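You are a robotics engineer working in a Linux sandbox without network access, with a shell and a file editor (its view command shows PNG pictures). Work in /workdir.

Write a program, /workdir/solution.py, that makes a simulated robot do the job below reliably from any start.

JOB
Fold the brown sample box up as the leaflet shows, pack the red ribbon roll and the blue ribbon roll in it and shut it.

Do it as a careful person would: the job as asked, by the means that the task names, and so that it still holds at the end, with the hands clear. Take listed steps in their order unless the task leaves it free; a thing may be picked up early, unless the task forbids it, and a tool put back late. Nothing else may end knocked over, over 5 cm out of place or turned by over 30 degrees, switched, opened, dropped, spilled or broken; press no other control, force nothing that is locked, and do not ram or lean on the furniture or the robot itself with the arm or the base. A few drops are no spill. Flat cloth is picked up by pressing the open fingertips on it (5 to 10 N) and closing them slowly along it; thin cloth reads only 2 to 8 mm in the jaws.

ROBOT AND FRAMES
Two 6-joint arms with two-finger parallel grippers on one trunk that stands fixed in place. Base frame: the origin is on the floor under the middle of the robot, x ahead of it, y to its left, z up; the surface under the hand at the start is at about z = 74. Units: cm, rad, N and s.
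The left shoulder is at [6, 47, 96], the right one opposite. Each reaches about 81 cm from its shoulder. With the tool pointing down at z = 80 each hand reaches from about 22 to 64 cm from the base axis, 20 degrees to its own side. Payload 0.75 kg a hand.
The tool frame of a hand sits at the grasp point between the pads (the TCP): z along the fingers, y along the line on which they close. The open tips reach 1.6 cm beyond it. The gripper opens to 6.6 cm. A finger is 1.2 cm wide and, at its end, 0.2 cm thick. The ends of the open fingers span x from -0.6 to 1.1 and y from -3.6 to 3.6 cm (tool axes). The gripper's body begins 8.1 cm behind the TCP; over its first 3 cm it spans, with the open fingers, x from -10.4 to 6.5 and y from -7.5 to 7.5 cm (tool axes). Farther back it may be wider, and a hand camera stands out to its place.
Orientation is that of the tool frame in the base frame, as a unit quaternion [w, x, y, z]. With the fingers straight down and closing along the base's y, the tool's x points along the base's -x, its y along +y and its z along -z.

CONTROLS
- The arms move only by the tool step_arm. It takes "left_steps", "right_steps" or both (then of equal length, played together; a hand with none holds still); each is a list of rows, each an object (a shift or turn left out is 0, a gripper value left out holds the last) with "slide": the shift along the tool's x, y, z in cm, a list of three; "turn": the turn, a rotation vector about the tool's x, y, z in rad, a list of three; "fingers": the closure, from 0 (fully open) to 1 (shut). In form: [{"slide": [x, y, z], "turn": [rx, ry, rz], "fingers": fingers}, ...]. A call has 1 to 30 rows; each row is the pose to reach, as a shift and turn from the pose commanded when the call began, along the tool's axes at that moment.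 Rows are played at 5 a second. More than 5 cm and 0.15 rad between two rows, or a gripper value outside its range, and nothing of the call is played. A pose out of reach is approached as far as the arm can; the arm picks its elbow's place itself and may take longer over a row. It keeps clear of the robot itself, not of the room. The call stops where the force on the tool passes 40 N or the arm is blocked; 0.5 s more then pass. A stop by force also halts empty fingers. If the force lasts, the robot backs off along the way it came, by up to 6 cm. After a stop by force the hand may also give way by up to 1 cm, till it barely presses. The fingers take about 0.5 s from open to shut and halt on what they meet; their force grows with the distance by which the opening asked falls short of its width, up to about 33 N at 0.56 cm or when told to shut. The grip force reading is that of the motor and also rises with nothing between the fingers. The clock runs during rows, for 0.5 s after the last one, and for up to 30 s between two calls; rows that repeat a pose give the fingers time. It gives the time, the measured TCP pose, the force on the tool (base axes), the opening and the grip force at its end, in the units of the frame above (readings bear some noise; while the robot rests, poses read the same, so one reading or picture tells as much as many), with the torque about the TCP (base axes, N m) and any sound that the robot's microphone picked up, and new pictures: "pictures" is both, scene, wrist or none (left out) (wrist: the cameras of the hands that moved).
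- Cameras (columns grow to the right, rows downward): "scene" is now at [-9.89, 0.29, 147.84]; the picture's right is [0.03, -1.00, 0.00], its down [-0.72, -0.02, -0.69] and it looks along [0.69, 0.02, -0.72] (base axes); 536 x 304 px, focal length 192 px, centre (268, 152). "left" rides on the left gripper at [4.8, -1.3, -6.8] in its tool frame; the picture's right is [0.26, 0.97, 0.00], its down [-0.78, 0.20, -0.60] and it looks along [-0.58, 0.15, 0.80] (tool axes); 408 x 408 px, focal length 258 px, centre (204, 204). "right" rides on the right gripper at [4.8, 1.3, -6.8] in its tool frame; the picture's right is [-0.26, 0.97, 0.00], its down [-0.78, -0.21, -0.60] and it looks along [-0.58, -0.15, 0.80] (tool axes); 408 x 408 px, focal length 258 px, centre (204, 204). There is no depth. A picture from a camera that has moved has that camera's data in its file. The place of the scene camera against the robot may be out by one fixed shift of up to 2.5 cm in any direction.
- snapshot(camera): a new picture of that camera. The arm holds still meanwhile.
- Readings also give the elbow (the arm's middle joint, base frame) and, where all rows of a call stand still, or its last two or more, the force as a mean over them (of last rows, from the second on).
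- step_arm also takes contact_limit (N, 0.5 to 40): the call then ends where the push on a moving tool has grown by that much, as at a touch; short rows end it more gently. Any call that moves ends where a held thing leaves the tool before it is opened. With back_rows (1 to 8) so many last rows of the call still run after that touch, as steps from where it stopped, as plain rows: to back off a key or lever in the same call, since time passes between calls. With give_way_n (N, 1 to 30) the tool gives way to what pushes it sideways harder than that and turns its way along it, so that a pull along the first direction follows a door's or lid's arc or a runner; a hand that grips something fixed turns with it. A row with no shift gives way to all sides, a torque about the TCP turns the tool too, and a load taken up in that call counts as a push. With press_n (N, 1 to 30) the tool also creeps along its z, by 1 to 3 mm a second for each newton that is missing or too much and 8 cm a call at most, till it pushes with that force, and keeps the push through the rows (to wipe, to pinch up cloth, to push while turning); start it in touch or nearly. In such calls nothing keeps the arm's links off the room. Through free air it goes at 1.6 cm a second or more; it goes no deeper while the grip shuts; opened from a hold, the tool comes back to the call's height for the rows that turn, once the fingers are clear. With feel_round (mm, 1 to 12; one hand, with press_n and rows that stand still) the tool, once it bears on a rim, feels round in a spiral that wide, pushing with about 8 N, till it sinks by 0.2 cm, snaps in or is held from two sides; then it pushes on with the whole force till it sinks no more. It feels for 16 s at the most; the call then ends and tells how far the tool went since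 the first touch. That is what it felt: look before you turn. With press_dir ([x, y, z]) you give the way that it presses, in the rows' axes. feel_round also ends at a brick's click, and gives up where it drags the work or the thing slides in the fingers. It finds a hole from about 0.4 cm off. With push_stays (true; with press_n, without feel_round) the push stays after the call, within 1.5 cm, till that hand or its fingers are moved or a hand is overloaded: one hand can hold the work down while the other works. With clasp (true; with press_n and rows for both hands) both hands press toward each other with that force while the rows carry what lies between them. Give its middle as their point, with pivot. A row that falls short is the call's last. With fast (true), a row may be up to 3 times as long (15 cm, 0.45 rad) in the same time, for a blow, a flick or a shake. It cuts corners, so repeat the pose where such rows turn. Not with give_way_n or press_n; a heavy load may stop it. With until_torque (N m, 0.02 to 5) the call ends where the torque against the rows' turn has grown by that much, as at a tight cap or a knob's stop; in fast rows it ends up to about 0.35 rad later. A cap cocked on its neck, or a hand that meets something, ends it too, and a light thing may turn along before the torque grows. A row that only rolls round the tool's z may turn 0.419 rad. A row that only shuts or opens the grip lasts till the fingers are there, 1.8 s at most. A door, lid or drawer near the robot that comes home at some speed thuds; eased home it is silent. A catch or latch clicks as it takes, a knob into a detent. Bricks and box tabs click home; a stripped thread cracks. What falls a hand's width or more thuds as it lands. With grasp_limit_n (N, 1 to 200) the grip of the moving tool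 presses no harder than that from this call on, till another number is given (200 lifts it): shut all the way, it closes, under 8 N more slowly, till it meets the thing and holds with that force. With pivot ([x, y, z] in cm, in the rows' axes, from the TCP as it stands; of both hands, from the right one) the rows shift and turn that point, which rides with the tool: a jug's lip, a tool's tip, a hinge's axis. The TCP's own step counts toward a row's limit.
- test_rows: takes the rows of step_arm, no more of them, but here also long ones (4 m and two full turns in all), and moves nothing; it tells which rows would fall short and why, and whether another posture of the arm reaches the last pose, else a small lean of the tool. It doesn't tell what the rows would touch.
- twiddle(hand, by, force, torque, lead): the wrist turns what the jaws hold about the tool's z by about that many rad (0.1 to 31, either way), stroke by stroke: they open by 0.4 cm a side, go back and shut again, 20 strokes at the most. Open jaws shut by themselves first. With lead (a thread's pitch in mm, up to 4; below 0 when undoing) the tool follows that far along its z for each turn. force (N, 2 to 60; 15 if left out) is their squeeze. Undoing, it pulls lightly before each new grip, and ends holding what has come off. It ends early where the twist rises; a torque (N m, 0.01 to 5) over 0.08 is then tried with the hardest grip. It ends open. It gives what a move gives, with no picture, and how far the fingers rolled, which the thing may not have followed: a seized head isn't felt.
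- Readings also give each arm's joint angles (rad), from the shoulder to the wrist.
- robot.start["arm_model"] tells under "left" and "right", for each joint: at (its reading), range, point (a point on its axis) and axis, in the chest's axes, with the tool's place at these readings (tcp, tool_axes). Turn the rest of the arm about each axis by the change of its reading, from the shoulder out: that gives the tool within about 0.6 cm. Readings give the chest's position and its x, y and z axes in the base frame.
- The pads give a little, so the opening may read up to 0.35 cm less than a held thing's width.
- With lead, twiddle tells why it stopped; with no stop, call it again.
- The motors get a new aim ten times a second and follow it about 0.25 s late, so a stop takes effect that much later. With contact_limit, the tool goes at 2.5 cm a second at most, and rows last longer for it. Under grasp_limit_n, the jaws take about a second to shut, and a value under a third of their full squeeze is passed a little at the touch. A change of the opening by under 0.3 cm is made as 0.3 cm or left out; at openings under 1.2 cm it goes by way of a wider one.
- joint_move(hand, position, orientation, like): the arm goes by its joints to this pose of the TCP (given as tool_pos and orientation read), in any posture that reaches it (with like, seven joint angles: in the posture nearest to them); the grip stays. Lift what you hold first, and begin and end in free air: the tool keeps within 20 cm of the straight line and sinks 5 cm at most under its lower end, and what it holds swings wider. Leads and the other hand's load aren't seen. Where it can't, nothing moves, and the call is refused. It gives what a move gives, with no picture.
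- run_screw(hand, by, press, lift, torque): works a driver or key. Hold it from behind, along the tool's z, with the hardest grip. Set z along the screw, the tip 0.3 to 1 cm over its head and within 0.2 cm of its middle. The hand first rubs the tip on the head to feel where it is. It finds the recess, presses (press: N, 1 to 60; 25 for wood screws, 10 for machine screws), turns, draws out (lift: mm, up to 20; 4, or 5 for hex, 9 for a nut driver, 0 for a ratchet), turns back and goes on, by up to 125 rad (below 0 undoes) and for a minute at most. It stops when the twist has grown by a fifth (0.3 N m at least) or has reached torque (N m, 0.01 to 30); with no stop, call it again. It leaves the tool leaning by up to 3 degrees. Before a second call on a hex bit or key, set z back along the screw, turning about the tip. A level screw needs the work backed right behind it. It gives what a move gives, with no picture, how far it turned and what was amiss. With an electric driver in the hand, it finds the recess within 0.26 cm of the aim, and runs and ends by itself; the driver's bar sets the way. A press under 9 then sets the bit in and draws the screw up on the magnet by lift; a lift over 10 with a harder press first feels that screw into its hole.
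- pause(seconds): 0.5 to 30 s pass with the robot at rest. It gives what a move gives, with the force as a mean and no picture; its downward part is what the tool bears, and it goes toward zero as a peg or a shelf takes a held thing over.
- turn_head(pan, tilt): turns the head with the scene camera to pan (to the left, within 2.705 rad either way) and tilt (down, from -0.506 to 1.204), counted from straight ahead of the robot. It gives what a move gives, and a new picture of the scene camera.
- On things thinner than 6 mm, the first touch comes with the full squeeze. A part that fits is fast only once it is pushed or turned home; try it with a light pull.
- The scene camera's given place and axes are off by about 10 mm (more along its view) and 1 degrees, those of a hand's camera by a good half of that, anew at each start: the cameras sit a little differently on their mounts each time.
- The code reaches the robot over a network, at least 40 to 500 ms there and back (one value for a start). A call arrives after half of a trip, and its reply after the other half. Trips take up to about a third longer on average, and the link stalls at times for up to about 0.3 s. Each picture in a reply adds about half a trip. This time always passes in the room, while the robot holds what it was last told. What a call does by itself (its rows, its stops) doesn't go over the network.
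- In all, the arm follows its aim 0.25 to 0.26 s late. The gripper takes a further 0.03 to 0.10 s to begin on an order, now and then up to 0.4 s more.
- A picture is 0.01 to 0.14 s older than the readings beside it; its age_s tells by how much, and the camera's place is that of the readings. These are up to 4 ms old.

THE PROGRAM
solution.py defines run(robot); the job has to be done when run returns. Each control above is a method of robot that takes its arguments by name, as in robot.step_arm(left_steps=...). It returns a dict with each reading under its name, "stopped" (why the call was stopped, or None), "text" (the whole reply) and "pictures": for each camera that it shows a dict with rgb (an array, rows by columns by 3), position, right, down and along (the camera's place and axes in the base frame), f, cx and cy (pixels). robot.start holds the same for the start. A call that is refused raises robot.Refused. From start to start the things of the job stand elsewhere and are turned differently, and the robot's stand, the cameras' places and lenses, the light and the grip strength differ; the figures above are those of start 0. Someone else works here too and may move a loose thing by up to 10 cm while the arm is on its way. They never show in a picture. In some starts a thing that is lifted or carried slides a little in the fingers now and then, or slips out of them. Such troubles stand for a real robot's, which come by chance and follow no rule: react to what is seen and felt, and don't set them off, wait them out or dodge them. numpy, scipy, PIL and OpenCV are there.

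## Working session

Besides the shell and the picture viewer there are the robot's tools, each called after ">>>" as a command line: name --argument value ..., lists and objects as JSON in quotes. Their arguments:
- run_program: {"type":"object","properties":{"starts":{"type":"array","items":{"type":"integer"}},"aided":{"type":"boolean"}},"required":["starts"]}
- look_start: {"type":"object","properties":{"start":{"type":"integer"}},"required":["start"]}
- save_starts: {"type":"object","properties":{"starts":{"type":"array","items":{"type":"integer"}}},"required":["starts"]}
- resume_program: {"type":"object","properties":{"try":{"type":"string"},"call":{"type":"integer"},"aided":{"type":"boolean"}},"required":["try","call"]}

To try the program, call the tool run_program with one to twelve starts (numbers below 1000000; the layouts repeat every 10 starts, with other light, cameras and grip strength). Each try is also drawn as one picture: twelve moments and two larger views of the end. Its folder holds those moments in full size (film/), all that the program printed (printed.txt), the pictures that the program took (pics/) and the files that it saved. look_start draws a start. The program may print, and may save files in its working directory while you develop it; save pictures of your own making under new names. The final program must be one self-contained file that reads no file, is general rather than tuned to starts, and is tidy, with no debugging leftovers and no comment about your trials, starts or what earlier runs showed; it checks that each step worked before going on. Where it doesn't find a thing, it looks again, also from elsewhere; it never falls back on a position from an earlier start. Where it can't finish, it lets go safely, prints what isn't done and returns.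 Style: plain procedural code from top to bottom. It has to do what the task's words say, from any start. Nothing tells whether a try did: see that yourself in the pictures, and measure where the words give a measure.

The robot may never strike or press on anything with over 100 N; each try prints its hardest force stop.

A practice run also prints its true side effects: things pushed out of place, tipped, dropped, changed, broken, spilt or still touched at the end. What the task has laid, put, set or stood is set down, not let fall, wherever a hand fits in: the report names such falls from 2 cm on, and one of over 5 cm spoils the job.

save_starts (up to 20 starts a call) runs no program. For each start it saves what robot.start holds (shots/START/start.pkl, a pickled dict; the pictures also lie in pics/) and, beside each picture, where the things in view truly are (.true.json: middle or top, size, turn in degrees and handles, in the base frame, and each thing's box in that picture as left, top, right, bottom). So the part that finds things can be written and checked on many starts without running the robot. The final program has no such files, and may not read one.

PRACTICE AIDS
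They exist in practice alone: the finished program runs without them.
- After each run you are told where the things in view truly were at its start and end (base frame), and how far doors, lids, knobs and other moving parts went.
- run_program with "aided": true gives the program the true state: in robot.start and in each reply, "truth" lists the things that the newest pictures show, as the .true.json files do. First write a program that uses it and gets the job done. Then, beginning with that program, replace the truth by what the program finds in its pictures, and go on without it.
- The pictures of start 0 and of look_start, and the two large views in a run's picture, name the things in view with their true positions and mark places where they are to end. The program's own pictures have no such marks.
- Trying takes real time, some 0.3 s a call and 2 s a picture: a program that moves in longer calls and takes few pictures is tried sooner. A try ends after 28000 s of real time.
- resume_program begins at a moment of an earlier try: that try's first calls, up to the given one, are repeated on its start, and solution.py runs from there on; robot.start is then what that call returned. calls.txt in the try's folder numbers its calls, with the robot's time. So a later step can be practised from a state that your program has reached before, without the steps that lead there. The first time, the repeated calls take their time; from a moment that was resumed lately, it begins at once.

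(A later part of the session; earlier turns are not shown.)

```bash
cd /workdir && cat box.py see.py
```

```text
# ---------------------------------------------------------------- the box

def mirrored(half):
    return half + [(-x, y) for x, y in half[::-1]]


def make_panels():
    """The blank: x across, y towards the lid. Each panel has a parent, a point on its crease,
    the way it sticks out from there, and an outline."""
    panels = {
        'floor': (None, (0, 0), (0, 0), mirrored([(7.6, -8.15), (7.6, 8.15)])),
        'front wall': ('floor', (0, -8.15), (0, -1), mirrored([(7.7, -13.1), (7.7, -8.15)])),
        'wall top': ('front wall', (0, -13.1), (0, -1), mirrored([(7.45, -13.75), (7.45, -13.1)])),
        'inner wall': ('wall top', (0, -13.75), (0, -1), mirrored([(7.1, -18.5), (7.39, -13.75)])),
        'back wall': ('floor', (0, 8.15), (0, 1), mirrored([(7.7, 8.15), (7.7, 13.05)])),
        'lid': ('back wall', (0, 13.05), (0, 1), mirrored([(7.3, 13.05), (7.3, 28.3)])),
        'lid flap': ('lid', (0, 28.3), (0, 1), mirrored([(6.82, 28.3), (5.55, 32.69)]))}
    for name, s in (('right', 1), ('left', -1)):
        side = name + ' side'
        for key, parent, crease, out, outline in (
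                (side, 'floor', (7.6, 0), (1, 0), [(7.6, -7.85), (12.6, -7.85), (12.6, 7.85), (7.6, 7.85)]),
                (name + ' front ear', side, (10.15, -7.85), (0, -1),
                 [(7.9, -13.83), (11.41, -13.83), (12.4, -11.83), (12.4, -7.85), (7.9, -7.85)]),
                (name + ' back ear', side, (10.15, 7.85), (0, 1),
                 [(7.9, 7.85), (12.4, 7.85), (12.4, 11.58), (11.41, 13.58), (7.9, 13.58)]),
                (name + ' lid wing', 'lid', (7.3, 22.3), (1, 0),
                 [(7.3, 13.6), (8.2, 14.1), (9, 14.68), (10, 15.9), (11.32, 18.31), (11.32, 26.3), (7.3, 27.9)])):
            panels[key] = (parent, (s * crease[0], crease[1]), (s * out[0], out[1]),
                           [(s * x, y) for x, y in outline][::s])
    for name, (parent, crease, out, outline) in panels.items():
        crease, out = vec(*crease, CARD / 2), vec(*out, 0)
        outline = np.array([(x, y, CARD / 2) for x, y in outline])
        panels[name] = SimpleNamespace(parent=parent, crease=crease, out=out, axis=np.cross(out, UP),
                                       outline=outline, width=((outline - crease) @ out).max())
    return panels


CARD = .3
ROLL_WIDTH, ROLL_HEIGHT = 5.6, 1.9
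COLOURS = 'red', 'blue'
SIDES = {1: 'right', -1: 'left'}
PANELS = make_panels()


def panel_frames(place, angles):
    """Turn and shift that take each panel from the flat blank to where it is."""
    frames = {'floor': (rz(place[2]), vec(place[0], place[1], TABLE))}
    for name, panel in PANELS.items():
        if panel.parent:
            R, p = frames[panel.parent]
            fold = about(panel.axis, angles[name])
            frames[name] = R @ fold, p + R @ (panel.crease - fold @ panel.crease)
    return frames


def at(x, y, z=0.):
    """A point given in the box's own axes."""
    return rz(S.place[2]) @ vec(x, y, z) + vec(S.place[0], S.place[1], TABLE)


def way(x, y, z=0.):
    return rz(S.place[2]) @ vec(x, y, z)


def in_box(point):
    """A place on the table in the box's own axes."""
    return (rz(S.place[2]).T @ vec(*(point[:2] - S.place[:2]), 0))[:2]


def crease_of(name):
    """Middle of a panel's crease, its outward way when unfolded, and its axis."""
    panel = PANELS[name]
    R, p = panel_frames(S.place, S.angles)[panel.parent]
    return p + R @ panel.crease, R @ panel.out, R @ panel.axis


def work_balls(without=()):
    """Raised card edges and loose rolls, as balls."""
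    points = []
    for name, (R, p) in panel_frames(S.place, S.angles).items():
        if name not in without:
            corners = PANELS[name].outline @ R.T + p
            for a, b in zip(corners, np.roll(corners, 1, 0)):
                points += list(np.linspace(a, b, int(np.linalg.norm(b - a) / 2) + 2))
    balls = [(*p, .2) for p in points if p[2] > TABLE + .8]
    return np.array(balls + [(*p, TABLE, 3.2) for p in S.rolls.values()] + [(0, 0, 0, 0)])


def comfort(h, poses, opening, obstacles, other=None):
    """The least margin (cm, or tenths of a rad) along these poses."""
    least, last = 9., None
    for pose in poses:
        q = solve(h, *pose)
        least = min(least, 10 * ease(h, q))
        if least < 0:
            return least
        if last is not None and np.abs(q - last).max() > 1.6:
            return -1.
        last = q
        balls = arm_balls(h, q, opening)
        least = min(least, room_gap(balls), ball_gap(balls[balls[:, 3] > 1.85], obstacles))
        if other is not None:
            least = min(least, ball_gap(balls, other) - .4)
    return least


# ---------------------------------------------------------------- matching the box to pictures
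# The box's state is one vector: x, y, turn, then the angle of each crease. The cameras' errors are
# another: turn and shift of the scene camera, then turn, shift and joint offsets for each hand.

HINGES = list(PANELS)[1:]
CAMERAS = {'scene': slice(0, 6), 'left': slice(6, 18), 'right': slice(18, 30)}
ERROR_SPREAD = np.array([.02] * 3 + [2.] * 3 + ([.01] * 3 + [.4] * 3 + [.015] * 3 + [.03, .03, .05]) * 2)
WARM = .22          # log of red over blue, halfway from the table to the card


def make_rim():
    """Points along all edges of the panels: the panel's number, the point, and the ways along and out."""
    rim = []
    for k, (name, panel) in enumerate(PANELS.items()):
        for a, b in zip(panel.outline, np.roll(panel.outline, -1, 0)):
            n = int(np.linalg.norm(b - a) / .9) or 1
            for point in np.linspace(a, b, 2 * n + 1)[1::2]:
                tab = name == 'inner wall' and point[1] < -18.4 and 2.5 < abs(point[0]) < 5.9
                rim.append((k, point - (0, .28 * tab, 0), unit(b - a), np.cross(unit(b - a), UP)))
    return [np.array(column) for column in zip(*rim)]


RIM_PANEL, RIM_POINT, RIM_ALONG, RIM_OUT = make_rim()
CORNERS = np.array([np.pad(p.outline, ((0, 7 - len(p.outline)), (0, 0)), 'edge') for p in PANELS.values()])
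SPANS = np.roll(CORNERS, -1, 1) - CORNERS
FENCES = np.dstack([-SPANS[..., 1], SPANS[..., 0], np.cross(CORNERS, SPANS)[..., 2]])


def box_state():
    return np.r_[S.place, [S.angles[name] for name in HINGES]]


def stacked_frames(state):
    R, p = zip(*panel_frames(state[:3], dict(zip(HINGES, state[3:]))).values())
    return np.array(R), np.array(p)


def eye(view, errors=None):
    """A camera's axes and place, corrected."""
    e = (S.errors if errors is None else errors)[CAMERAS[view.camera]]
    if view.camera == 'scene':
        return view.R @ rot(e[:3]), view.p + e[3:]
    tcp, R = chain(view.camera, view.q + e[6:])[:2]
    return R @ view.R @ rot(e[:3]), tcp + R @ (view.p + e[3:6])


def pixels(view, seen):
    """Where points given in the camera's axes show."""
    return view.centre + view.f * seen[..., :2] / np.maximum(seen[..., 2:], 1)


def project(view, points):
    return pixels(view, (points - view.eye[1]) @ view.eye[0])


def ground(view, uv, height=0.):
    """The points at this height over the table that show at these pixels."""
    ray = np.insert((uv - view.centre) / view.f, 2, 1, -1) @ view.eye[0].T
    return view.eye[1] + ray * (TABLE + height - view.eye[1][2]) / np.minimum(ray[..., 2:], -.01)


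def sample(image, uv):
    uv = uv.astype(np.float32)
    return cv2.remap(image, uv[..., 0], uv[..., 1], cv2.INTER_LINEAR)


def robot_mask(view, shape):
    mask = np.zeros(shape, np.uint8)
    for h in HANDS:
        q = joints(h) + S.arm[h].offset
        points = chain(h, q)[2]
        upper = np.c_[np.linspace(points[2], points[1], 9), np.full(9, 4.)]
        fore = np.c_[np.linspace(points[2], points[3], 9), np.full(9, 3.5)]
        balls = np.vstack([arm_balls(h, q, gap(h)), upper, fore])
        seen = (balls[:, :3] - view.eye[1]) @ view.eye[0]
        for uv, depth, radius in zip(pixels(view, seen), seen[:, 2], balls[:, 3]):
            if depth > radius + 1.5:
                cv2.circle(mask, (int(uv[0]), int(uv[1])), int(view.f * radius / depth), 1, -1)
    return mask > 0


def digest(camera, shot):
    """A picture with the table made grey: where it shows card, where surely none, and its edges."""
    view = SimpleNamespace(camera=camera, f=shot['f'], centre=vec(shot['cx'], shot['cy']) - .5,
                           R=np.array([shot['right'], shot['down'], shot['along']]).T, p=vec(*shot['position']))
    if camera != 'scene':
        view.q = joints(camera)
        tcp, R = chain(camera, view.q)[:2]
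        view.R, view.p = R.T @ view.R, R.T @ (view.p - tcp)
    view.eye = eye(view)
    rgb = cv2.GaussianBlur(shot['rgb'].astype(np.float32), (0, 0), .6) + 4
    grid = np.dstack(np.mgrid[:rgb.shape[0], :rgb.shape[1]][::-1])
    view.hidden = hidden = robot_mask(view, rgb.shape[:2]) | (ground(view, grid, DECK[1] - TABLE)[..., 0] < DECK[0] + 1)
    spots = ground(view, grid)
    grey = rgb[~hidden & (np.hypot(spots[..., 0] - 45, spots[..., 1] / 2) < 24) & (rgb[..., 1] > 85)
               & (rgb[..., 0] < 1.43 * rgb[..., 2])]
    if len(grey) > 500:
        S.white[camera] = np.median(grey, 0)
    view.rgb = rgb = rgb / S.white[camera]
    view.warm = np.log(rgb[..., 0] / rgb[..., 2])
    yellow = np.log(rgb[..., 1] / rgb[..., 2]) - .57 * view.warm
    card = (view.warm > WARM) & (np.abs(yellow) < .06 + .15 * view.warm) & (rgb[..., 0] > .27)
    clear = (np.abs(view.warm) <= WARM) & (rgb[..., 1] > .38)
    view.card = (card * 1. - clear).astype(np.float32) * ~hidden
    view.stray = cv2.dilate(((rgb[..., 0] < .2) | hidden).astype(np.float32), np.ones((5, 5)))
    shade = np.log(rgb[..., 1])
    gx, gy = (cv2.Sobel(shade, -1, *d, scale=.125) for d in ((1, 0), (0, 1)))
    view.edges = cv2.GaussianBlur(np.dstack([gx * gx, 2 * gx * gy, gy * gy]), (0, 0), .8)
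    view.scale = view.f / np.linalg.norm(view.eye[1] - vec(42, 0, TABLE))
    return view


def picture(camera):
    return digest(camera, call('snapshot', camera=camera)['pictures'][camera])


def silhouette(view, frames):
    R, p = frames
    mask = np.zeros(view.card.shape, np.uint8)
    for corners in project(view, CORNERS @ R.transpose(0, 2, 1) + p[:, None]):
        cv2.fillConvexPoly(mask, (16 * corners).astype(np.int32), 1, shift=4)
    return mask


def nearest_hits(rays, R, p):
    """The panel that each ray meets first and at what multiple of the ray; all in the camera's axes."""
    local, origin = rays @ R, -np.einsum('ki,kij->kj', p, R)
    t = (CARD / 2 - origin[:, 2:]) / (local[..., 2] + 1e-9)
    hits = origin[:, None] + t[..., None] * local
    hits[..., 2] = 1
    t[(t < 0) | ((FENCES @ hits.transpose(0, 2, 1)).min(1) < -1e-6)] = np.inf
    return t.argmin(0), t.min(0)


def visible_edges(view, frames):
    """The edge points that should show: against the table, or against card that faces another way."""
    R, p = view.eye[0].T @ frames[0], (frames[1] - view.eye[1]) @ view.eye[0]
    own = R[RIM_PANEL]
    point, along, out = (np.einsum('nij,nj->ni', own, v) for v in (RIM_POINT, RIM_ALONG, RIM_OUT))
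    point += p[RIM_PANEL]
    far = np.linalg.norm(point, axis=1)
    across = np.cross(point, along)
    length = np.linalg.norm(across, axis=1) + 1e-9
    across *= (np.sign((across * out).sum(1)) / length)[:, None]
    face = np.sign((across * own[..., 2]).sum(1)) * CARD / 2
    panel, t = nearest_hits(np.vstack([point + .5 * across, point - .02 * across]), R, p)
    beyond, (depth, before) = panel[:len(point)], (t.reshape(2, -1) - 1) * far
    normal = across[:, :2] / (np.linalg.norm(across[:, :2], axis=1, keepdims=True) + 1e-9)
    outer = np.isinf(depth)
    inner = ~outer & (depth > -.8) & (np.abs((R[beyond, :, 2] * own[..., 2]).sum(1)) < .87)
    shown = (outer | inner) & (before > -.5) & (point[:, 2] > 5)
    face *= outer
    uv = pixels(view, point + face[:, None] * own[..., 2])
    return SimpleNamespace(panel=RIM_PANEL[shown], point=(RIM_POINT + face[:, None] * UP)[shown], uv=uv[shown],
                           normal=normal[shown], outer=outer[shown], length=(length / far)[shown])


def edge_strength(view, uv, normal):
    x, y = normal[..., 0], normal[..., 1]
    energy = (sample(view.edges, uv) * np.stack([x * x, x * y, y * y], -1)).sum(-1)
    return np.sqrt(np.maximum(energy, 0))


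def agreement(views, state):
    """How well a state fits the pictures, in square cm of card."""
    frames, total = stacked_frames(state), 0
    for view in views:
        total += cv2.sumElems(view.card * silhouette(view, frames))[0] / view.scale ** 2
        edges = visible_edges(view, frames)
        if len(edges.uv):
            strength = np.minimum(edge_strength(view, edges.uv[None], edges.normal[None])[0] / .06, 1) - .45
            seen = (sample(view.stray, edges.uv[None])[0] < .5) * np.abs(sample(view.card, edges.uv[None])[0])
            total += (strength * seen * edges.length)[~edges.outer].sum()
    return total


def align(view, state):
    """The shift in the picture at which the box's outline fits best, and how well."""
    mask = silhouette(view, stacked_frames(state))
    x, y, w, h = cv2.boundingRect(mask)
    if w * h == 0:
        return 0, np.zeros(2)
    reach = 50
    field = np.pad(view.card, reach)[y:y + h + 2 * reach, x:x + w + 2 * reach]
    fits = cv2.matchTemplate(field, mask[y:y + h, x:x + w].astype(np.float32), cv2.TM_CCORR)
    _, best, _, where = cv2.minMaxLoc(fits)
    return best, vec(*where) - reach


def measure_edges(view, frames, reach, shift):
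    """For each edge point, the nearest such edge in the picture."""
    edges = visible_edges(view, frames)
    if not len(edges.uv):
        return edges
    steps = np.arange(-reach - 2.5, reach + 2.6, .5)
    uv = edges.uv[:, None] + shift + edges.normal[:, None] * steps[:, None]
    warm, card = sample(view.warm, uv) - WARM, sample(view.card, uv)
    strength = edge_strength(view, uv, edges.normal[:, None])
    before, here, after = strength[:, 4:-6], strength[:, 5:-5], strength[:, 6:-4]
    crossing = (warm[:, 5:-5] > 0) & (warm[:, 6:-4] <= 0) & (card[:, 2:-8] > .5) & (card[:, 10:] < -.5)
    peak = ((here > before) & (here >= after) & (here > np.maximum(.03, .6 * here.max(1, keepdims=True)))
            & (sample(view.stray, uv)[:, 5:-5] < .5) & (card[:, :-10] + card[:, 10:] > .5))
    outer = edges.outer[:, None]
    part = np.where(outer, warm[:, 5:-5] / (warm[:, 5:-5] - warm[:, 6:-4] + 1e-9),
                    (before - after) / 2 / (before - 2 * here + after - 1e-9))
    offsets = np.where(np.where(outer, crossing, peak), steps[5:-5] + .5 * part, np.inf)
    offset = offsets[np.arange(len(offsets)), np.abs(offsets).argmin(1)]
    found = np.isfinite(offset)
    edges.uv = edges.uv + shift + edges.normal * np.where(found, offset, 0)[:, None]
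    return SimpleNamespace(**{key: value[found] for key, value in vars(edges).items()})


def improve(residuals, z):
    """One Gauss-Newton step, and the weight that the data give the result."""
    now = residuals(z)
    slopes = np.array([residuals(z + step) - now for step in 1e-4 * np.eye(len(z))]).T / 1e-4
    return z - np.linalg.lstsq(slopes, now, rcond=None)[0], slopes.T @ slopes


def refine(views, state, spread, reaches, calibrating=False, shifts=None):
    """Least squares on the edges. Returns the state and the median miss in pixels."""
    free, first, old = spread > 0, state, S.errors
    count, z = free.sum(), np.zeros(free.sum() + calibrating * len(old))

    def unpack(z):
        state = first.copy()
        state[free] += z[:count] * spread[free]
        return state, old + z[count:] * ERROR_SPREAD if calibrating else old

    def misses(z):
        state, errors = unpack(z)
        R, p = stacked_frames(state)
        for view, edges in found:
            axes, place = eye(view, errors) if calibrating else view.eye
            points = np.einsum('nij,nj->ni', R[edges.panel], edges.point) + p[edges.panel]
            yield ((pixels(view, (points - place) @ axes) - edges.uv) * edges.normal).sum(1)

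    def residuals(z):
        return np.concatenate([z[:count], S.known @ z[count:] if calibrating else [], weights * np.concatenate(list(misses(z)))])

    for reach in reaches:
        state, S.errors = unpack(z)
        found = []
        for k, view in enumerate(views):
            view.eye = eye(view)
            found.append((view, measure_edges(view, stacked_frames(state), max(2, round(reach * view.scale)),
                                              shifts[k] if shifts else 0)))
        shifts = None
        if not any(len(edges.uv) for _, edges in found):
            return state, np.inf
        trust = np.concatenate([np.where(e.outer, 1, .5) * e.length / (.6 + .15 * v.scale) for v, e in found])
        width = np.concatenate([np.full(len(e.uv), .3 + reach * v.scale / 4) for v, e in found])
        for _ in range(3):
            miss = np.concatenate(list(misses(z)))
            weights = trust / np.sqrt(1 + (miss / (width + np.median(np.abs(miss)))) ** 2)
            z, weight = improve(residuals, z)
    state, S.errors = unpack(z)
    for view in views:
        view.eye = eye(view)
    covariance = np.linalg.inv(weight)
    if calibrating:
        S.known = np.linalg.cholesky(np.linalg.inv(covariance[count:, count:])).T
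    return state, np.median(np.abs(miss))


def search(view, state, turns):
    """The best place for the box, far and wide, in one picture."""
    best, choice = -np.inf, state
    for turn in turns:
        trial = state.copy()
        trial[2] += np.radians(turn)
        for _ in range(3):
            score, shift = align(view, trial)
            middle = vec(*trial[:2], TABLE)
            trial[:2] = ground(view, project(view, middle) + shift)[:2]
        if score > best:
            best, choice = score, trial
    return choice
```

```bash
cd /workdir && cat look.py main.py
```

```text
# ---------------------------------------------------------------- looking

GAZE = unit(vec(-.13, 0, 1))            # the part of a hand's picture that its fingers leave clear
LOOKOUT = {'left': vec(33, 31, 97), 'right': vec(33, -36, 99)}
TILT = .88                              # of the head
PLACE_SPREAD = vec(1, 1, .1)


def travel(h, tip, R):
    """A move through free air, by way of a higher place if the work or the other hand is in between."""
    other = OTHER[h]
    obstacles = np.vstack([work_balls(), arm_balls(other, joints(other) + S.arm[other].offset, gap(other))])
    start, first, last = tips(h), joints(h) + S.arm[h].offset, solve(h, tip, R)
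    if last is None:
        raise Upset

    def clearance(qs):
        path = np.vstack([np.linspace(a, b, 9)[1:] for a, b in zip(qs, qs[1:])])[:-1]
        return min(min(ball_gap(b, obstacles), (b[:, 2] - b[:, 3]).min() - TABLE, room_gap(b))
                   for b in (arm_balls(h, q, gap(h)) for q in path))

    routes = [[]]
    for rise in (5, 10, 16):
        for back in (0, 8):
            shift = vec(0, -back * MIRROR[h], rise)
            routes += [[(start[0] + shift, start[1])], [(tip + shift, R)], [(start[0] + shift, start[1]), (tip + shift, R)]]
    best, choice = -np.inf, []
    for route in routes:
        qs = [solve(h, *pose) for pose in route]
        if all(ease(h, q) > 0 for q in qs):
            room = clearance([first, *qs, last])
            if room > best + .3:
                best, choice = room, route
            if best > 2.5:
                break
    for pose in choice + [(tip, R)]:
        goto(h, *pose)


def gazing(target, tip, right):
    """The hand's orientation that shows the target from this place."""
    return frame(target - tip, right) @ frame(GAZE, vec(0, 1, 0)).T


def park(h):
    """Out of the way, with open fingers and the box in view."""
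    tip = LOOKOUT[h]
    R = gazing(at(0, 3 + 4 * MIRROR[h], 2), tip, vec(MIRROR[h], 0, 0))
    if np.linalg.norm(tips(h)[0] - tip) > 3 or np.linalg.norm(rotvec(tips(h)[1].T @ R)) > .15:
        travel(h, tip, R)
    if gap(h) < FULL_GAP - .3:
        nudge(h, gaps=FULL_GAP, hold=1)


def calibration_poses(h, count):
    """Views of the blank in postures as unlike each other as can be."""
    obstacles, poses, postures = work_balls(), [], []
    for target in (at(0, -9), at(0, 6), at(0, 23)):
        for side in (-50, 0, 50):
            for lean, R in leanings(h, target, (0, 20, 40, 55), side=side):
                for distance in (16, 24):
                    pose = target - distance * R @ GAZE, R
                    if pose[0][0] > DECK[0] + 6 and pose[0][2] > TABLE + 11 and comfort(h, [pose], FULL_GAP, obstacles) > 2.5:
                        poses.append(pose)
                        postures.append(solve(h, *pose) * (2, 2, 2, 1, 1.5, .7))
                        break
    postures = np.array(postures)
    chosen = [np.linalg.norm(postures - postures.mean(0), axis=1).argmin()]
    while len(chosen) < count:
        chosen.append(np.linalg.norm(postures[:, None] - postures[chosen], axis=2).min(1).argmax())
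    return [poses[k] for k in sorted(chosen, key=lambda k: postures[k][5])]


def accept(state):
    S.place, S.angles = vec(*state[:2], state[2] % (2 * np.pi)), dict(zip(HINGES, state[3:]))


def settle(angles):
    """These creases are known, and stay as they are till they are worked on."""
    S.angles.update(angles)
    S.loose -= set(angles)
    S.expected = {name: angle for name, angle in S.expected.items() if name not in angles}


def block_of(centre):
    """Points on the two rims of a roll that lies there."""
    ring = [ROLL_WIDTH / 2 * vec(np.cos(a), np.sin(a), 0) for a in np.arange(0, 6.28, .2)]
    return np.array([vec(*centre, TABLE + z) + p for z in (0, ROLL_HEIGHT) for p in ring])


def hull_middle(points):
    m = cv2.moments(cv2.convexHull(points.astype(np.float32)))
    return vec(m['m10'], m['m01']) / (m['m00'] + 1e-9), m['m00']


def find_roll(view, colour):
    """Where the picture shows that roll, and its size there against that of a roll lying flat."""
    red, green, blue = np.log(view.rgb).transpose(2, 0, 1)
    tint = red - np.maximum(green, blue) - (green - blue).clip(0) if colour == 'red' else blue - np.maximum(red, green)
    mask = (tint > (.27 if colour == 'red' else .14)) & (view.rgb.max(2) > .2)
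    count, labels = cv2.connectedComponents(cv2.morphologyEx(mask.astype(np.uint8), cv2.MORPH_CLOSE, np.ones((3, 3))))
    best = None
    for k in np.flatnonzero(np.bincount(labels.ravel())[1:] > 15) + 1:
        blob = np.argwhere(labels == k)[:, None, ::-1] + [(-.4, 0), (.4, 0), (0, -.4), (0, .4)]
        middle, area = hull_middle(blob.reshape(-1, 2))
        centre = seen = ground(view, middle, ROLL_HEIGHT / 2)[:2]
        for _ in range(2):
            model, model_area = hull_middle(project(view, block_of(centre)))
            centre = centre + seen - ground(view, model, ROLL_HEIGHT / 2)[:2]
        size = area / (model_area + 1e-9)
        if 18 < centre[0] < 80 and abs(centre[1]) < 65 and .3 < size < 1.6:
            if best is None or abs(size - 1) < abs(best[1] - 1):
                best = centre, size
    return best


def chart_table(views):
    """Map how far each spot is from the table's edge, and from things that are no part of the job."""
    x, y = np.mgrid[:CHART[0], :CHART[1]]
    spots = np.dstack([x, y - CHART[1] // 2, np.full(CHART, TABLE)])
    top, drop, busy = np.zeros((3, *CHART), np.uint8)

    def disc(size):
        return cv2.getStructuringElement(cv2.MORPH_ELLIPSE, (size, size))

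    for view in views:
        view.eye = eye(view)
        uv, job = project(view, spots), silhouette(view, stacked_frames(box_state()))
        for centre in S.rolls.values():
            cv2.fillConvexPoly(job, cv2.convexHull(project(view, block_of(centre)).astype(np.int32)), 1)
        seen = sample(1 - cv2.dilate(view.hidden.astype(np.float32), disc(7)), uv) > .9
        light = sample(view.rgb[..., 1], uv)
        top |= seen & (light > .5)
        drop |= seen & (light < .4)
        marked = sample(view.edges[..., 0] + view.edges[..., 2], uv) > .06 ** 2
        busy[seen] = (marked & (sample(cv2.dilate(job, disc(9)), uv) == 0))[seen]
    parts = cv2.connectedComponents(cv2.morphologyEx(top, cv2.MORPH_OPEN, disc(5)))[1]
    table = np.zeros(CHART, np.uint8)
    cv2.fillConvexPoly(table, cv2.convexHull(cv2.findNonZero(np.uint8(parts == mapped(parts, at(0, 0))))), 1)
    S.footing = cv2.distanceTransform(table, cv2.DIST_L2, 5) - cv2.distanceTransform(1 - table, cv2.DIST_L2, 5)
    count, parts, sizes, _ = cv2.connectedComponentsWithStats(
        cv2.morphologyEx(busy & (S.footing > 4), cv2.MORPH_CLOSE, disc(5)))
    free = np.ones(CHART, np.uint8)
    for k in np.flatnonzero(sizes[1:, cv2.CC_STAT_AREA] > 40) + 1:
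        cv2.fillConvexPoly(free, cv2.convexHull(cv2.findNonZero(np.uint8(parts == k))), 0)
    S.elbow_room = cv2.distanceTransform(free, cv2.DIST_L2, 5)


def fits(views, state):
    """Whether the pictures show card, and hardly any table, within the box's outline."""
    card = empty = 0
    for view in views:
        inside = view.card[silhouette(view, stacked_frames(state)) > 0]
        card, empty = card + (inside > 0).sum() / view.scale ** 2, empty + (inside < 0).sum() / view.scale ** 2
    return card > 90 * len(views) and empty < .13 * card


def box_moved():
    view, state = picture('scene'), box_state()
    best, shift = align(view, state)
    here = (view.card * silhouette(view, stacked_frames(state))).sum()
    return np.linalg.norm(shift) > .9 * view.scale and best - here > 20 * view.scale ** 2


def track(views, expected):
    """Fit the box to the pictures, starting from where it was and what should have happened to it."""
    before = box_state()
    hoped = np.r_[S.place, [expected.get(name, S.angles[name]) for name in HINGES]]
    loose = [k for k, name in enumerate(HINGES, 3) if name in S.loose]
    toll = np.where(before == hoped, .12, .04)[3:]

    def merit(state):
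        return agreement(views, state) - toll @ np.minimum(np.abs(state - before), np.abs(state - hoped) + 2)[3:]

    def placed(state):
        return refine(views, state, np.r_[PLACE_SPREAD, 0 * state[3:]], (.9, .5))[0]

    def scan(state, keys, step):
        trials = [state]
        for k in keys:
            low = -40 if 'ear' in HINGES[k - 3] else -8 * (state[k] > 8)
            angles = np.arange(low, 126, step)
            if len(keys) > 1:
                angles = angles[angles < max(before[k], hoped[k]) + 35]
            trials = [np.r_[trial[:k], angle, trial[k + 1:]] for trial in trials for angle in angles]
        return max([state] + trials, key=merit)

    def polished(state):
        for k in loose:
            parent = PANELS[HINGES[k - 3]].parent
            if hoped[k] != before[k] and parent in expected:
                state = scan(state, (HINGES.index(parent) + 3, k), 9)
        for _ in range(2):
            first = state
            for k in loose:
                state = scan(state, (k,), 6)
            spread = np.r_[PLACE_SPREAD, [6. * (k in loose) for k in range(3, len(state))]]
            state = refine(views, state, spread, (.7, .45, .3))[0]
            if np.abs(state - first)[3:].max() < 10:
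                break
        return state

    seeds = [hoped, (hoped + before) / 2, before] if expected else [before]
    seeds += [search(views[0], seed, range(-12, 13, 4)) for seed in seeds]
    seeds = sorted(map(placed, seeds), key=merit, reverse=True)
    state = polished(seeds[0])
    return state if fits(views, state) else max([state, *map(polished, seeds[1:])], key=merit)


def gather():
    """Pictures from the head, and from each hand that is free to withdraw."""
    free = [h for h in HANDS if h not in S.busy]
    for h in sorted(free, key=lambda h: -np.linalg.norm(tips(h)[0] - LOOKOUT[h])):
        park(h)
    call('pause', seconds=.5)
    return [picture(camera) for camera in ('scene', *free)]


def note_rolls(views):
    for colour in COLOURS:
        found = [f for f in (find_roll(view, colour) for view in views) if f]
        S.rolls.pop(colour, None)
        if found:
            S.rolls[colour] = min(found, key=lambda f: abs(f[1] - 1))[0]


def glances():
    """Pictures from the head turned this way and that; it ends turned as before."""
    for pan, tilt in ((.6, TILT), (-.6, TILT), (0, TILT - .3), (0, TILT + .25)):
        view = digest('scene', call('turn_head', pan=pan, tilt=tilt)['pictures']['scene'])
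        call('turn_head', pan=0, tilt=TILT)
        yield view


def look():
    """Bring up to date where the box and the rolls are, and how far each crease is folded."""
    expected, S.expected, elsewhere = S.expected, {}, glances()
    S.loose |= set(expected)
    for attempt in range(5):
        try:
            views = gather()
        except Upset:
            withdraw()
            continue
        state = track(views, expected)
        if fits(views, state):
            accept(state)
            note_rolls(views)
            return
        withdraw()
        S.place = search(next(elsewhere) if attempt else views[0], box_state(), range(0, 360, 10))[:3]
    raise GiveUp('the box is not to be seen')


def seek_roll(colour):
    elsewhere = glances()
    while colour not in S.rolls:
        view = next(elsewhere, None)
        if view is None:
            raise GiveUp('the %s roll is not to be seen' % colour)
        found = find_roll(view, colour)
        if found:
            S.rolls[colour] = found[0]


def calibrate():
    """Find the errors of the cameras and the joints from many views of the flat blank. False if it moved meanwhile."""
    views, known = [], (S.errors, S.known)
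    for h in HANDS:
        for pose in calibration_poses(h, 7):
            travel(h, *pose)
            call('pause', seconds=.5)
            views.append(picture(h))
        park(h)
        if box_moved():
            return False
    views += gather()
    state = box_state()
    shifts = [align(view, state)[1] for view in views]
    state, miss = refine(views, state, np.r_[3 * PLACE_SPREAD, 0 * state[3:]], (1.5, 1.2, .8, .5, .4), True, shifts)
    if miss > .6:
        S.errors, S.known = known
        return False
    for h in HANDS:
        S.arm[h].offset = S.errors[CAMERAS[h]][6:]
        take_stock(h)
    accept(state)
    return True


def survey():
    """Find the blank, the rolls, the table's edges and the leaflet, and calibrate."""
    first = digest('scene', call('turn_head', pan=0, tilt=TILT)['pictures']['scene'])
    accept(search(first, box_state(), range(0, 360, 10)))
    elsewhere = glances()
    for _ in range(4):
        views = gather()
        state = search(views[0], box_state(), range(0, 360, 10))
        state = refine(views[:1], state, np.r_[2 * PLACE_SPREAD, 0 * state[3:]], (2, 1, .5))[0]
        if not fits(views[:1], state):
            accept(search(next(elsewhere), state, range(0, 360, 10)))
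            continue
        accept(state)
        note_rolls(views[:1])
        chart_table([first, views[0]])
        if calibrate():
            views = gather()
            note_rolls(views)
            chart_table([first, views[0]])
            return
    raise GiveUp('the flat box is not to be seen')


# ---------------------------------------------------------------- the job

def attempt(action, *arguments):
    """One piece of work, and a look at what came of it. False if it was broken off."""
    try:
        action(*arguments)
        calm = True
    except Upset:
        withdraw()
        calm = False
    look()
    return calm


def fold(name, angle, tries, action, *arguments):
    """Repeat an action till that crease is seen to rest at this angle or more."""
    for _ in range(tries):
        if S.angles[name] < angle:
            attempt(action, *arguments)
    if S.angles[name] < angle:
        raise GiveUp('the %s is not folded' % name)


def clear_work_place():
    goal = work_place()
    for colour in 3 * COLOURS:
        seek_roll(colour)
        if distance_to_work(S.rolls[colour], goal) < 5.2:
            attempt(set_aside, colour, goal)


def bring_to_work_place():
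    for _ in range(4):
        goal = work_place()
        off = np.diff(places_between(S.place, goal, 2), axis=0)[0]
        if np.hypot(*off[:2]) < 2.5 and abs(off[2]) < .09:
            break
        clear_work_place()
        attempt(carry, goal)


def fold_sides():
    clear_work_place()
    for name in sorted(('left side', 'right side'), key=lambda name: -plan_stroke(name).score):
        fold(name, 55, 10, stroke, name)
        attempt(bend, name, 154)
        fold(name, 78, 3, bend, name, 158)
    fold('inner wall', 23, 8, stroke, 'inner wall')     # far enough to be gripped later
    bring_to_work_place()


def fold_ears():
    for end in ENDS:
        for side in SIDES:
            fold(ear_name(side, end), 66, 4, fold_ear, side, end)


def fold_front():
    for _ in range(5):
        fold('front wall', 22, 3, raise_front)
        attempt(let_up)
        for side in SIDES:
            attempt(erect, side)
        attempt(roll_over)
        if S.angles['front wall'] > 75 and (S.clicks >= 2 or S.angles['wall top'] + S.angles['inner wall'] > 150):
            settle(dict.fromkeys(FRONT + ('left side', 'right side', 'left front ear', 'right front ear'), 90.))
            return
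    raise GiveUp('the inner wall is not latched')


def fold_lid_edges():
    for name in LID[3:]:
        fold(name, 55, 10, stroke, name)
        fold(name, 88, 3, bend, name, 168)
        settle({name: S.angles[name]})
    fold('lid flap', 55, 10, stroke, 'lid flap')


def fold_back_wall():
    attempt(lift_lid)
    fold('back wall', 18, 2, lift_lid)
    attempt(let_up)


def pack_rolls():
    for colour in 5 * COLOURS:
        if not packed(colour):
            attempt(pack, colour)
    for colour in COLOURS:
        if not packed(colour):
            raise GiveUp('the %s roll is not packed' % colour)


def shut_box():
    for _ in range(4):
        if sum(lid_state()) < 150:
            attempt(tuck_lid)
        if sum(lid_state()) >= 150 and attempt(press_lid) and sum(lid_state()) > 168:
            return
    raise GiveUp('the lid is not shut')


def begin(robot):
    S.robot, S.now = robot, robot.start
    S.arm = {h: read_arm(robot.start['arm_model'][h]) for h in HANDS}
    S.errors, S.known, S.white = np.zeros(30), np.eye(30), dict.fromkeys(CAMERAS, vec(150, 150, 150))
    S.footing = S.elbow_room = np.full(CHART, 50.)
    S.place, S.angles, S.rolls = vec(42, 0, np.pi), dict.fromkeys(HINGES, 0.), {}
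    S.expected, S.loose, S.busy, S.hold, S.laden, S.clicks = {}, set(), set(), None, None, 0
    for h in HANDS:
        take_stock(h)


STEPS = survey, fold_sides, fold_ears, fold_front, fold_lid_edges, fold_back_wall, pack_rolls, shut_box


def run(robot):
    begin(robot)
    for k, step in enumerate(STEPS):
        try:
            step()
        except (GiveUp, Upset, robot.Refused) as reason:
            withdraw()
            print('Stopped:', str(reason) or 'a hand met something', '- not done:',
                  ', '.join(left.__name__.replace('_', ' ') for left in STEPS[k:]))
            return
    print('The box is folded, packed and shut.')
```

```bash
cd /workdir && cat steps.py
```

```text
# ---------------------------------------------------------------- placing the work within reach

AMPLE = 1.5         # more margin than this is no better
EASY = .7           # a plan with this score needs no better place


def arrive(h, tip, R):
    """Go to where a piece of work begins, and make sure that the box is still there."""
    if OTHER[h] not in S.busy:
        park(OTHER[h])
    travel(h, tip, R)
    if not S.busy and box_moved():
        raise Upset


def approach(h, tip, R, opening, stop=1.):
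    """From above down to just over that pose."""
    arrive(h, tip + 9 * UP, R)
    if abs(gap(h) - opening) > 1.5:
        nudge(h, gaps=opening)
    follow(h, [(tip + stop * UP, R)], 1.5, gaps=opening)


def leanings(h, point, leans, turns=(0, 90, 180, 270), side=0):
    """Orientations that point down, and by these angles away from the shoulder."""
    away = about(UP, side) @ unit((point - S.arm[h].shoulder) * (1, 1, 0))
    for lean in leans:
        for turn in turns:
            yield lean, about(np.cross(away, UP), lean) @ frame(-UP, about(UP, turn) @ away)


def option(margin, drawback=0., **details):
    """One way to do a piece of work. It scores its least margin, less a share for what speaks against it."""
    margin = min(margin, AMPLE)
    return SimpleNamespace(margin=margin, score=margin - drawback * max(margin, 0) / AMPLE, **details)


def best_of(options):
    return max(options, key=lambda c: c.score, default=option(-9))


def depend(plan, part):
    """A plan is no better than this part of it."""
    plan.margin, plan.score = min(plan.margin, part.margin), min(plan.score, part.score)
    return part


def feasible(plan):
    if plan.margin < 0:
        raise Upset
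    return plan


def haul(h, shift, press):
    """Drag the pinned card along."""
    goal = tips(h)[0] + shift
    for _ in range(4):
        left = (goal - tips(h)[0]) * (1, 1, 0)
        far = np.linalg.norm(left)
        if far < .8:
            break
        slide(h, left * (1 + .5 / far), press, int(far / .9) + 2, hold=1)


def drag(shift):
    obstacles, choices = work_balls(), []
    for h in HANDS:
        for y in (0, -3, 3):
            point = at(0, y, CARD)
            for lean, R in leanings(h, point, (0, 15, 30)):
                margin = min(comfort(h, [(point, R)], 0, obstacles),
                             comfort(h, [(point + shift, R)], 0, obstacles + (*shift, 0)))
                choices.append(option(margin, (lean + abs(y)) / 60, h=h, pose=(point, R)))
    plan = feasible(best_of(choices))
    approach(plan.h, *plan.pose, 0)
    bear_down(plan.h, 8)
    before = tips(plan.h)[0]
    haul(plan.h, shift, 8)
    S.place[:2] += (tips(plan.h)[0] - before)[:2]
    lift(plan.h, 9)


def footprint(place):
    """Points all round the box, if it stood there."""
    R, p = stacked_frames(np.r_[place, box_state()[3:]])
    return np.einsum('nij,nj->ni', R[RIM_PANEL], RIM_POINT) + p[RIM_PANEL]


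def places_between(start, goal, count=5):
    turn = (goal[2] - start[2] + np.pi) % (2 * np.pi) - np.pi
    return np.linspace(start, (goal[0], goal[1], start[2] + turn), count)


def room_at(place, rolls):
    """The box's least margin there to the table's edge, the leaflet and these rolls."""
    rim = footprint(place)
    margins = [mapped(S.footing, rim[RIM_PANEL == 0]).min() - 1, mapped(S.elbow_room, rim).min() - 2.5]
    return min(margins + [np.linalg.norm(rim[:, :2] - roll, axis=1).min() - 4.5 for roll in rolls])


def has_room(start, goal, rolls):
    least = min(room_at(start, rolls), 0)
    return all(room_at(place, rolls) >= least for place in places_between(start, goal)[1:])


def work_place():
    """Where both arms work best, with the lid to the robot's right, as far as the table allows."""
    places = [vec(x, y, np.radians(turn)) for x in (38, 40, 42, 44) for y in range(-16, 5, 2) for turn in (180, 170, 160)]
    return min(places, key=lambda p: abs(p[0] - 40) / 4 + abs(p[1]) / 6 + 5 * (np.pi - p[2]) + 3 * max(1 - room_at(p, []), 0))


def standing_sides():
    return [side for side in SIDES if S.angles[SIDES[side] + ' side'] > 60]


def plan_carry(sides, goal=None):
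    """Take a standing side between the fingers and slide the box along by it."""
    obstacles, choices = work_balls(), []
    places = [S.place] if goal is None else places_between(S.place, goal, 4)
    for side in sides:
        for h in HANDS:
            for y in (-3, 3):
                for lean in (-30, -15, 0, 15, 30):
                    for flip in (1, -1):
                        tip, R = vec(7.8 * side, y, 2.3), about((1, 0, 0), lean) @ frame(-UP, vec(flip, 0, 0))
                        poses = [(vec(p[0], p[1], TABLE) + rz(p[2]) @ tip, rz(p[2]) @ R) for p in places]
                        margin = min(comfort(h, poses[:1], 5, obstacles), comfort(h, poses, 5, obstacles[-1:]))
                        choices.append(option(margin, (lean / 60) ** 2, h=h, poses=poses, goal=places[-1]))
    return best_of(choices)


def take_side(plan):
    h, (tip, R) = feasible(plan).h, plan.poses[-1]
    approach(h, *plan.poses[0], 5.4, stop=0)
    nudge(h, gaps=0, hold=5, grasp_limit_n=20)
    follow(h, plan.poses, .8, 3, hold=1)
    nudge(h, gaps=4, hold=2)
    S.place = plan.goal.copy()
    follow(h, [(tip + 9 * UP, R)], 1.5)


def carry(goal):
    """To the goal, or as far towards it as one hand reaches."""
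    for part in places_between(S.place, goal, 4)[:0:-1]:
        plan = plan_carry(standing_sides(), part)
        if plan.score > .3:
            break
    take_side(plan)


def arrange(planner, *arguments):
    """A plan for the next piece of work; the box is moved first if it lies awkwardly."""
    plan = planner(*arguments)
    if plan.score >= EASY:
        return plan
    place, best, goal = S.place.copy(), plan.score + .25, None
    loose = [centre for colour, centre in S.rolls.items() if not packed(colour)]
    middle, turns = (work_place(), (0, -.17, .17)) if standing_sides() else (place, (0,))
    steps = [vec(x, y, turn) for x in range(-12, 13, 3) for y in range(-12, 13, 3) for turn in turns]
    for far, step in sorted(((np.linalg.norm(step * (1, 1, 20)), step) for step in steps), key=lambda s: s[0])[:100]:
        if goal is not None and best > EASY + .2 - far / 20:
            break
        if has_room(place, middle + step, loose):
            S.place = middle + step
            score = planner(*arguments).score - far / 40
            if score > best:
                best, goal = score, S.place
    S.place = place
    if goal is not None:
        if standing_sides() and plan_carry(standing_sides(), goal).score > .3:
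            carry(goal)
        else:
            drag((goal - place) * (1, 1, 0))
        look()
        plan = planner(*arguments)
    return feasible(plan)


def erect(side):
    """A side that has sagged outward is gripped upright; the crease's friction keeps it there."""
    take_side(arrange(plan_carry, [side]))


# ---------------------------------------------------------------- raising a panel with one hand
# One fingertip pins the card inside the crease, the other takes the panel's edge, and the hand
# rolls about the first. Card springs back by a good third, so it takes several strokes.

PIN = 23            # N
SQUEEZE = 17        # N
ROLL = 36           # degrees
BEND_ROLL = 34


def sprung(angle):
    """Where a crease comes to rest that was bent so far."""
    return .64 * (angle - 10)


def astride(pin, R, out, axis, roll, opening):
    """The hand's pose with one fingertip on the pin point."""
    turn = about(axis, roll)
    return pin + turn @ out * opening / 2, turn @ R


def plan_pinch(name, inside, span, path, shoves):
    """A hand that goes through these rolls and openings, pinning the card so far inside the crease."""
    crease, out, axis = crease_of('wall top' if name == 'inner wall' else name)
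    footing = mapped(S.footing, crease + (span - inside) * out)[0] / 2
    obstacles, choices = work_balls([name]), []
    for h in HANDS:
        for lean in range(-30, 31, 10):
            for along in (0,) if name == 'inner wall' else (-2, 0, 2):
                for flip in (1, -1):
                    R = about(out, lean) @ frame(-UP, flip * out)
                    pin = crease + along * axis - inside * out + CARD / 2 * UP
                    poses = [astride(pin, R, out, axis, *state) for state in path]
                    shoved = [(tip - shove * out, turned) for (tip, turned), shove in zip(poses, shoves)]
                    margin = min(comfort(h, poses, 4, obstacles), comfort(h, shoved, 4, obstacles[-1:]), footing)
                    choices.append(option(margin, (lean / 32) ** 2 + abs(along) / 20, h=h, R=R, pin=pin))
    plan = best_of(choices)
    vars(plan).update(out=out, axis=axis, inside=inside, span=span)
    return plan


def plan_stroke(name):
    width, angle = PANELS[name].width, S.angles[name]
    if name == 'inner wall':
        width, angle = width + .6, angle + S.angles['wall top']
    flat = angle < 7
    reach = width * np.cos(np.radians(angle)) + CARD / 2 * np.sin(np.radians(angle)) + (.55 if flat else .7)
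    inside = min(FULL_GAP - reach, 1.5)
    span = inside + reach
    plan = plan_pinch(name, inside, span, ((-5, span), (ROLL / 2, span - 1), (ROLL + 2, 3)), (-.5, 2, 3))
    plan.width, plan.flat = width, flat
    return plan


def bend_path(name, furthest, inside):
    """Rolls and openings that bend a standing panel on: first the outer pad takes its edge, then the fingertip its face."""
    first, radius, path = min(S.angles[name], 90), inside * np.sin(np.radians(BEND_ROLL)), []
    for angle in np.linspace(first, furthest, int((furthest - first) / 4) + 2):
        a, t = np.radians((angle, np.interp(angle, (first, 90 + BEND_ROLL), (2, BEND_ROLL))))
        if angle < 90 + BEND_ROLL:
            opening = inside * np.cos(t) + PANELS[name].width * np.cos(a - t) + CARD / 2
        else:
            across = inside + radius * np.cos(a) + CARD / 2 * np.sin(a)
            rise = radius * np.sin(a) - CARD / 2 * (1 + np.cos(a))
            t, opening = np.arctan2(rise, across), np.hypot(rise, across)
        path.append((np.degrees(t), min(opening - .15, FULL_GAP)))
    return path


def plan_bend(name, furthest):
    reach = PANELS[name].width * max(np.cos(np.radians(S.angles[name])), 0) + CARD / 2 + .6
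    inside = min(FULL_GAP - reach, 4.3)
    return plan_pinch(name, inside, FULL_GAP, [(1, FULL_GAP), *bend_path(name, furthest, inside)[::-5][::-1]], ())


def finger(plan, side, pose):
    """The outer (+1) or the inner (-1) fingertip."""
    return pose[0] + side * pose[1] @ plan.R.T @ plan.out * gap(plan.h) / 2


def rolled(plan, pose):
    return np.degrees(np.arcsin((pose[1] @ plan.R.T @ plan.out)[2] / np.cross(plan.axis, plan.out)[2]))


def trace(plan, path, press, hold=0, **options):
    """Keep the pinning fingertip still through these rolls and openings."""
    aim = S.arm[plan.h].pose
    pin, lead = finger(plan, -1, aim), rolled(plan, aim) - rolled(plan, tips(plan.h))
    poses = [astride(pin, plan.R, plan.out, plan.axis, roll + lead, opening) for roll, opening in path]
    nudge(plan.h, poses, press, [opening for _, opening in path], hold, **options)


def stroke(name):
    plan = arrange(plan_stroke, name)
    h, out, axis, arm = plan.h, plan.out, plan.axis, S.arm[plan.h]
    approach(h, *astride(plan.pin, plan.R, out, axis, -5 if plan.flat else 1, plan.span), plan.span)
    S.expected = {name: S.angles[name] if plan.flat else 73}
    bear_down(h, PIN)
    if plan.flat:
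        first = S.now[h + '_moment'] @ axis
        for _ in range(10):
            nudge(h, swing(h, finger(plan, 1, arm.pose), axis, .6, 1), PIN, hold=1)
            if S.now[h + '_moment'] @ axis < first - .04 * PIN:
                break
    landed = finger(plan, -1, tips(h))
    slight = name == 'inner wall' and not plan.flat     # raised far, it would be in the way of the ears
    closure = plan.width - 1.75 if slight else .62 * plan.inside
    gripping = max(plan.width - 2, closure + .3)        # a narrower opening means that the edge has slipped
    slide(h, -(.4 if plan.flat or slight else 1.4) * out, PIN, gaps=closure, hold=3, grasp_limit_n=SQUEEZE)
    start = finger(plan, -1, tips(h))
    for _ in range(7):
        slide(h, -.8 * out, PIN, 3, hold=1)
        if (start - finger(plan, -1, tips(h))) @ out > .3:
            break
    kept = ROLL * slight        # how far the edge has been raised
    for _ in range(5):
        step = min(13, ROLL - rolled(plan, tips(h)))
        if step < 2 or (plan.flat or slight) and gap(h) < gripping:
            break
        nudge(h, drifting(swing(h, finger(plan, -1, arm.pose), axis, step, 1.5 if plan.flat else 2.5), -.045 * step * out), PIN)
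        if gap(h) > gripping:
            kept = max(kept, rolled(plan, tips(h)))
    nudge(h, press=PIN, hold=10)
    if plan.flat or slight or gap(h) > gripping:
        settle({name: max(S.angles[name], sprung(S.angles[name] + kept))})
    slide(h, 1.5 * out, 7, hold=1)
    trace(plan, np.linspace((rolled(plan, tips(h)), gap(h)), (3, plan.span), 17)[1:], 7)
    haul(h, out * ((landed - finger(plan, -1, tips(h))) @ out), 7)
    lift(h, 9)


def bend(name, furthest):
    plan = arrange(plan_bend, name, furthest)
    h = plan.h
    approach(h, *astride(plan.pin, plan.R, plan.out, plan.axis, 1, plan.span), plan.span)
    ears = {ear: -5. for ear in HINGES if PANELS[ear].parent == name and abs(S.angles[ear]) < 30}
    S.expected = {name: sprung(furthest - 12), **ears}
    bear_down(h, 15)
    path = bend_path(name, furthest, plan.inside + (plan.pin - finger(plan, -1, tips(h))) @ plan.out)
    trace(plan, path, PIN, 8, grasp_limit_n=25)
    trace(plan, path[::-2] + [(2, plan.span)], 8)
    lift(h, 9)
```

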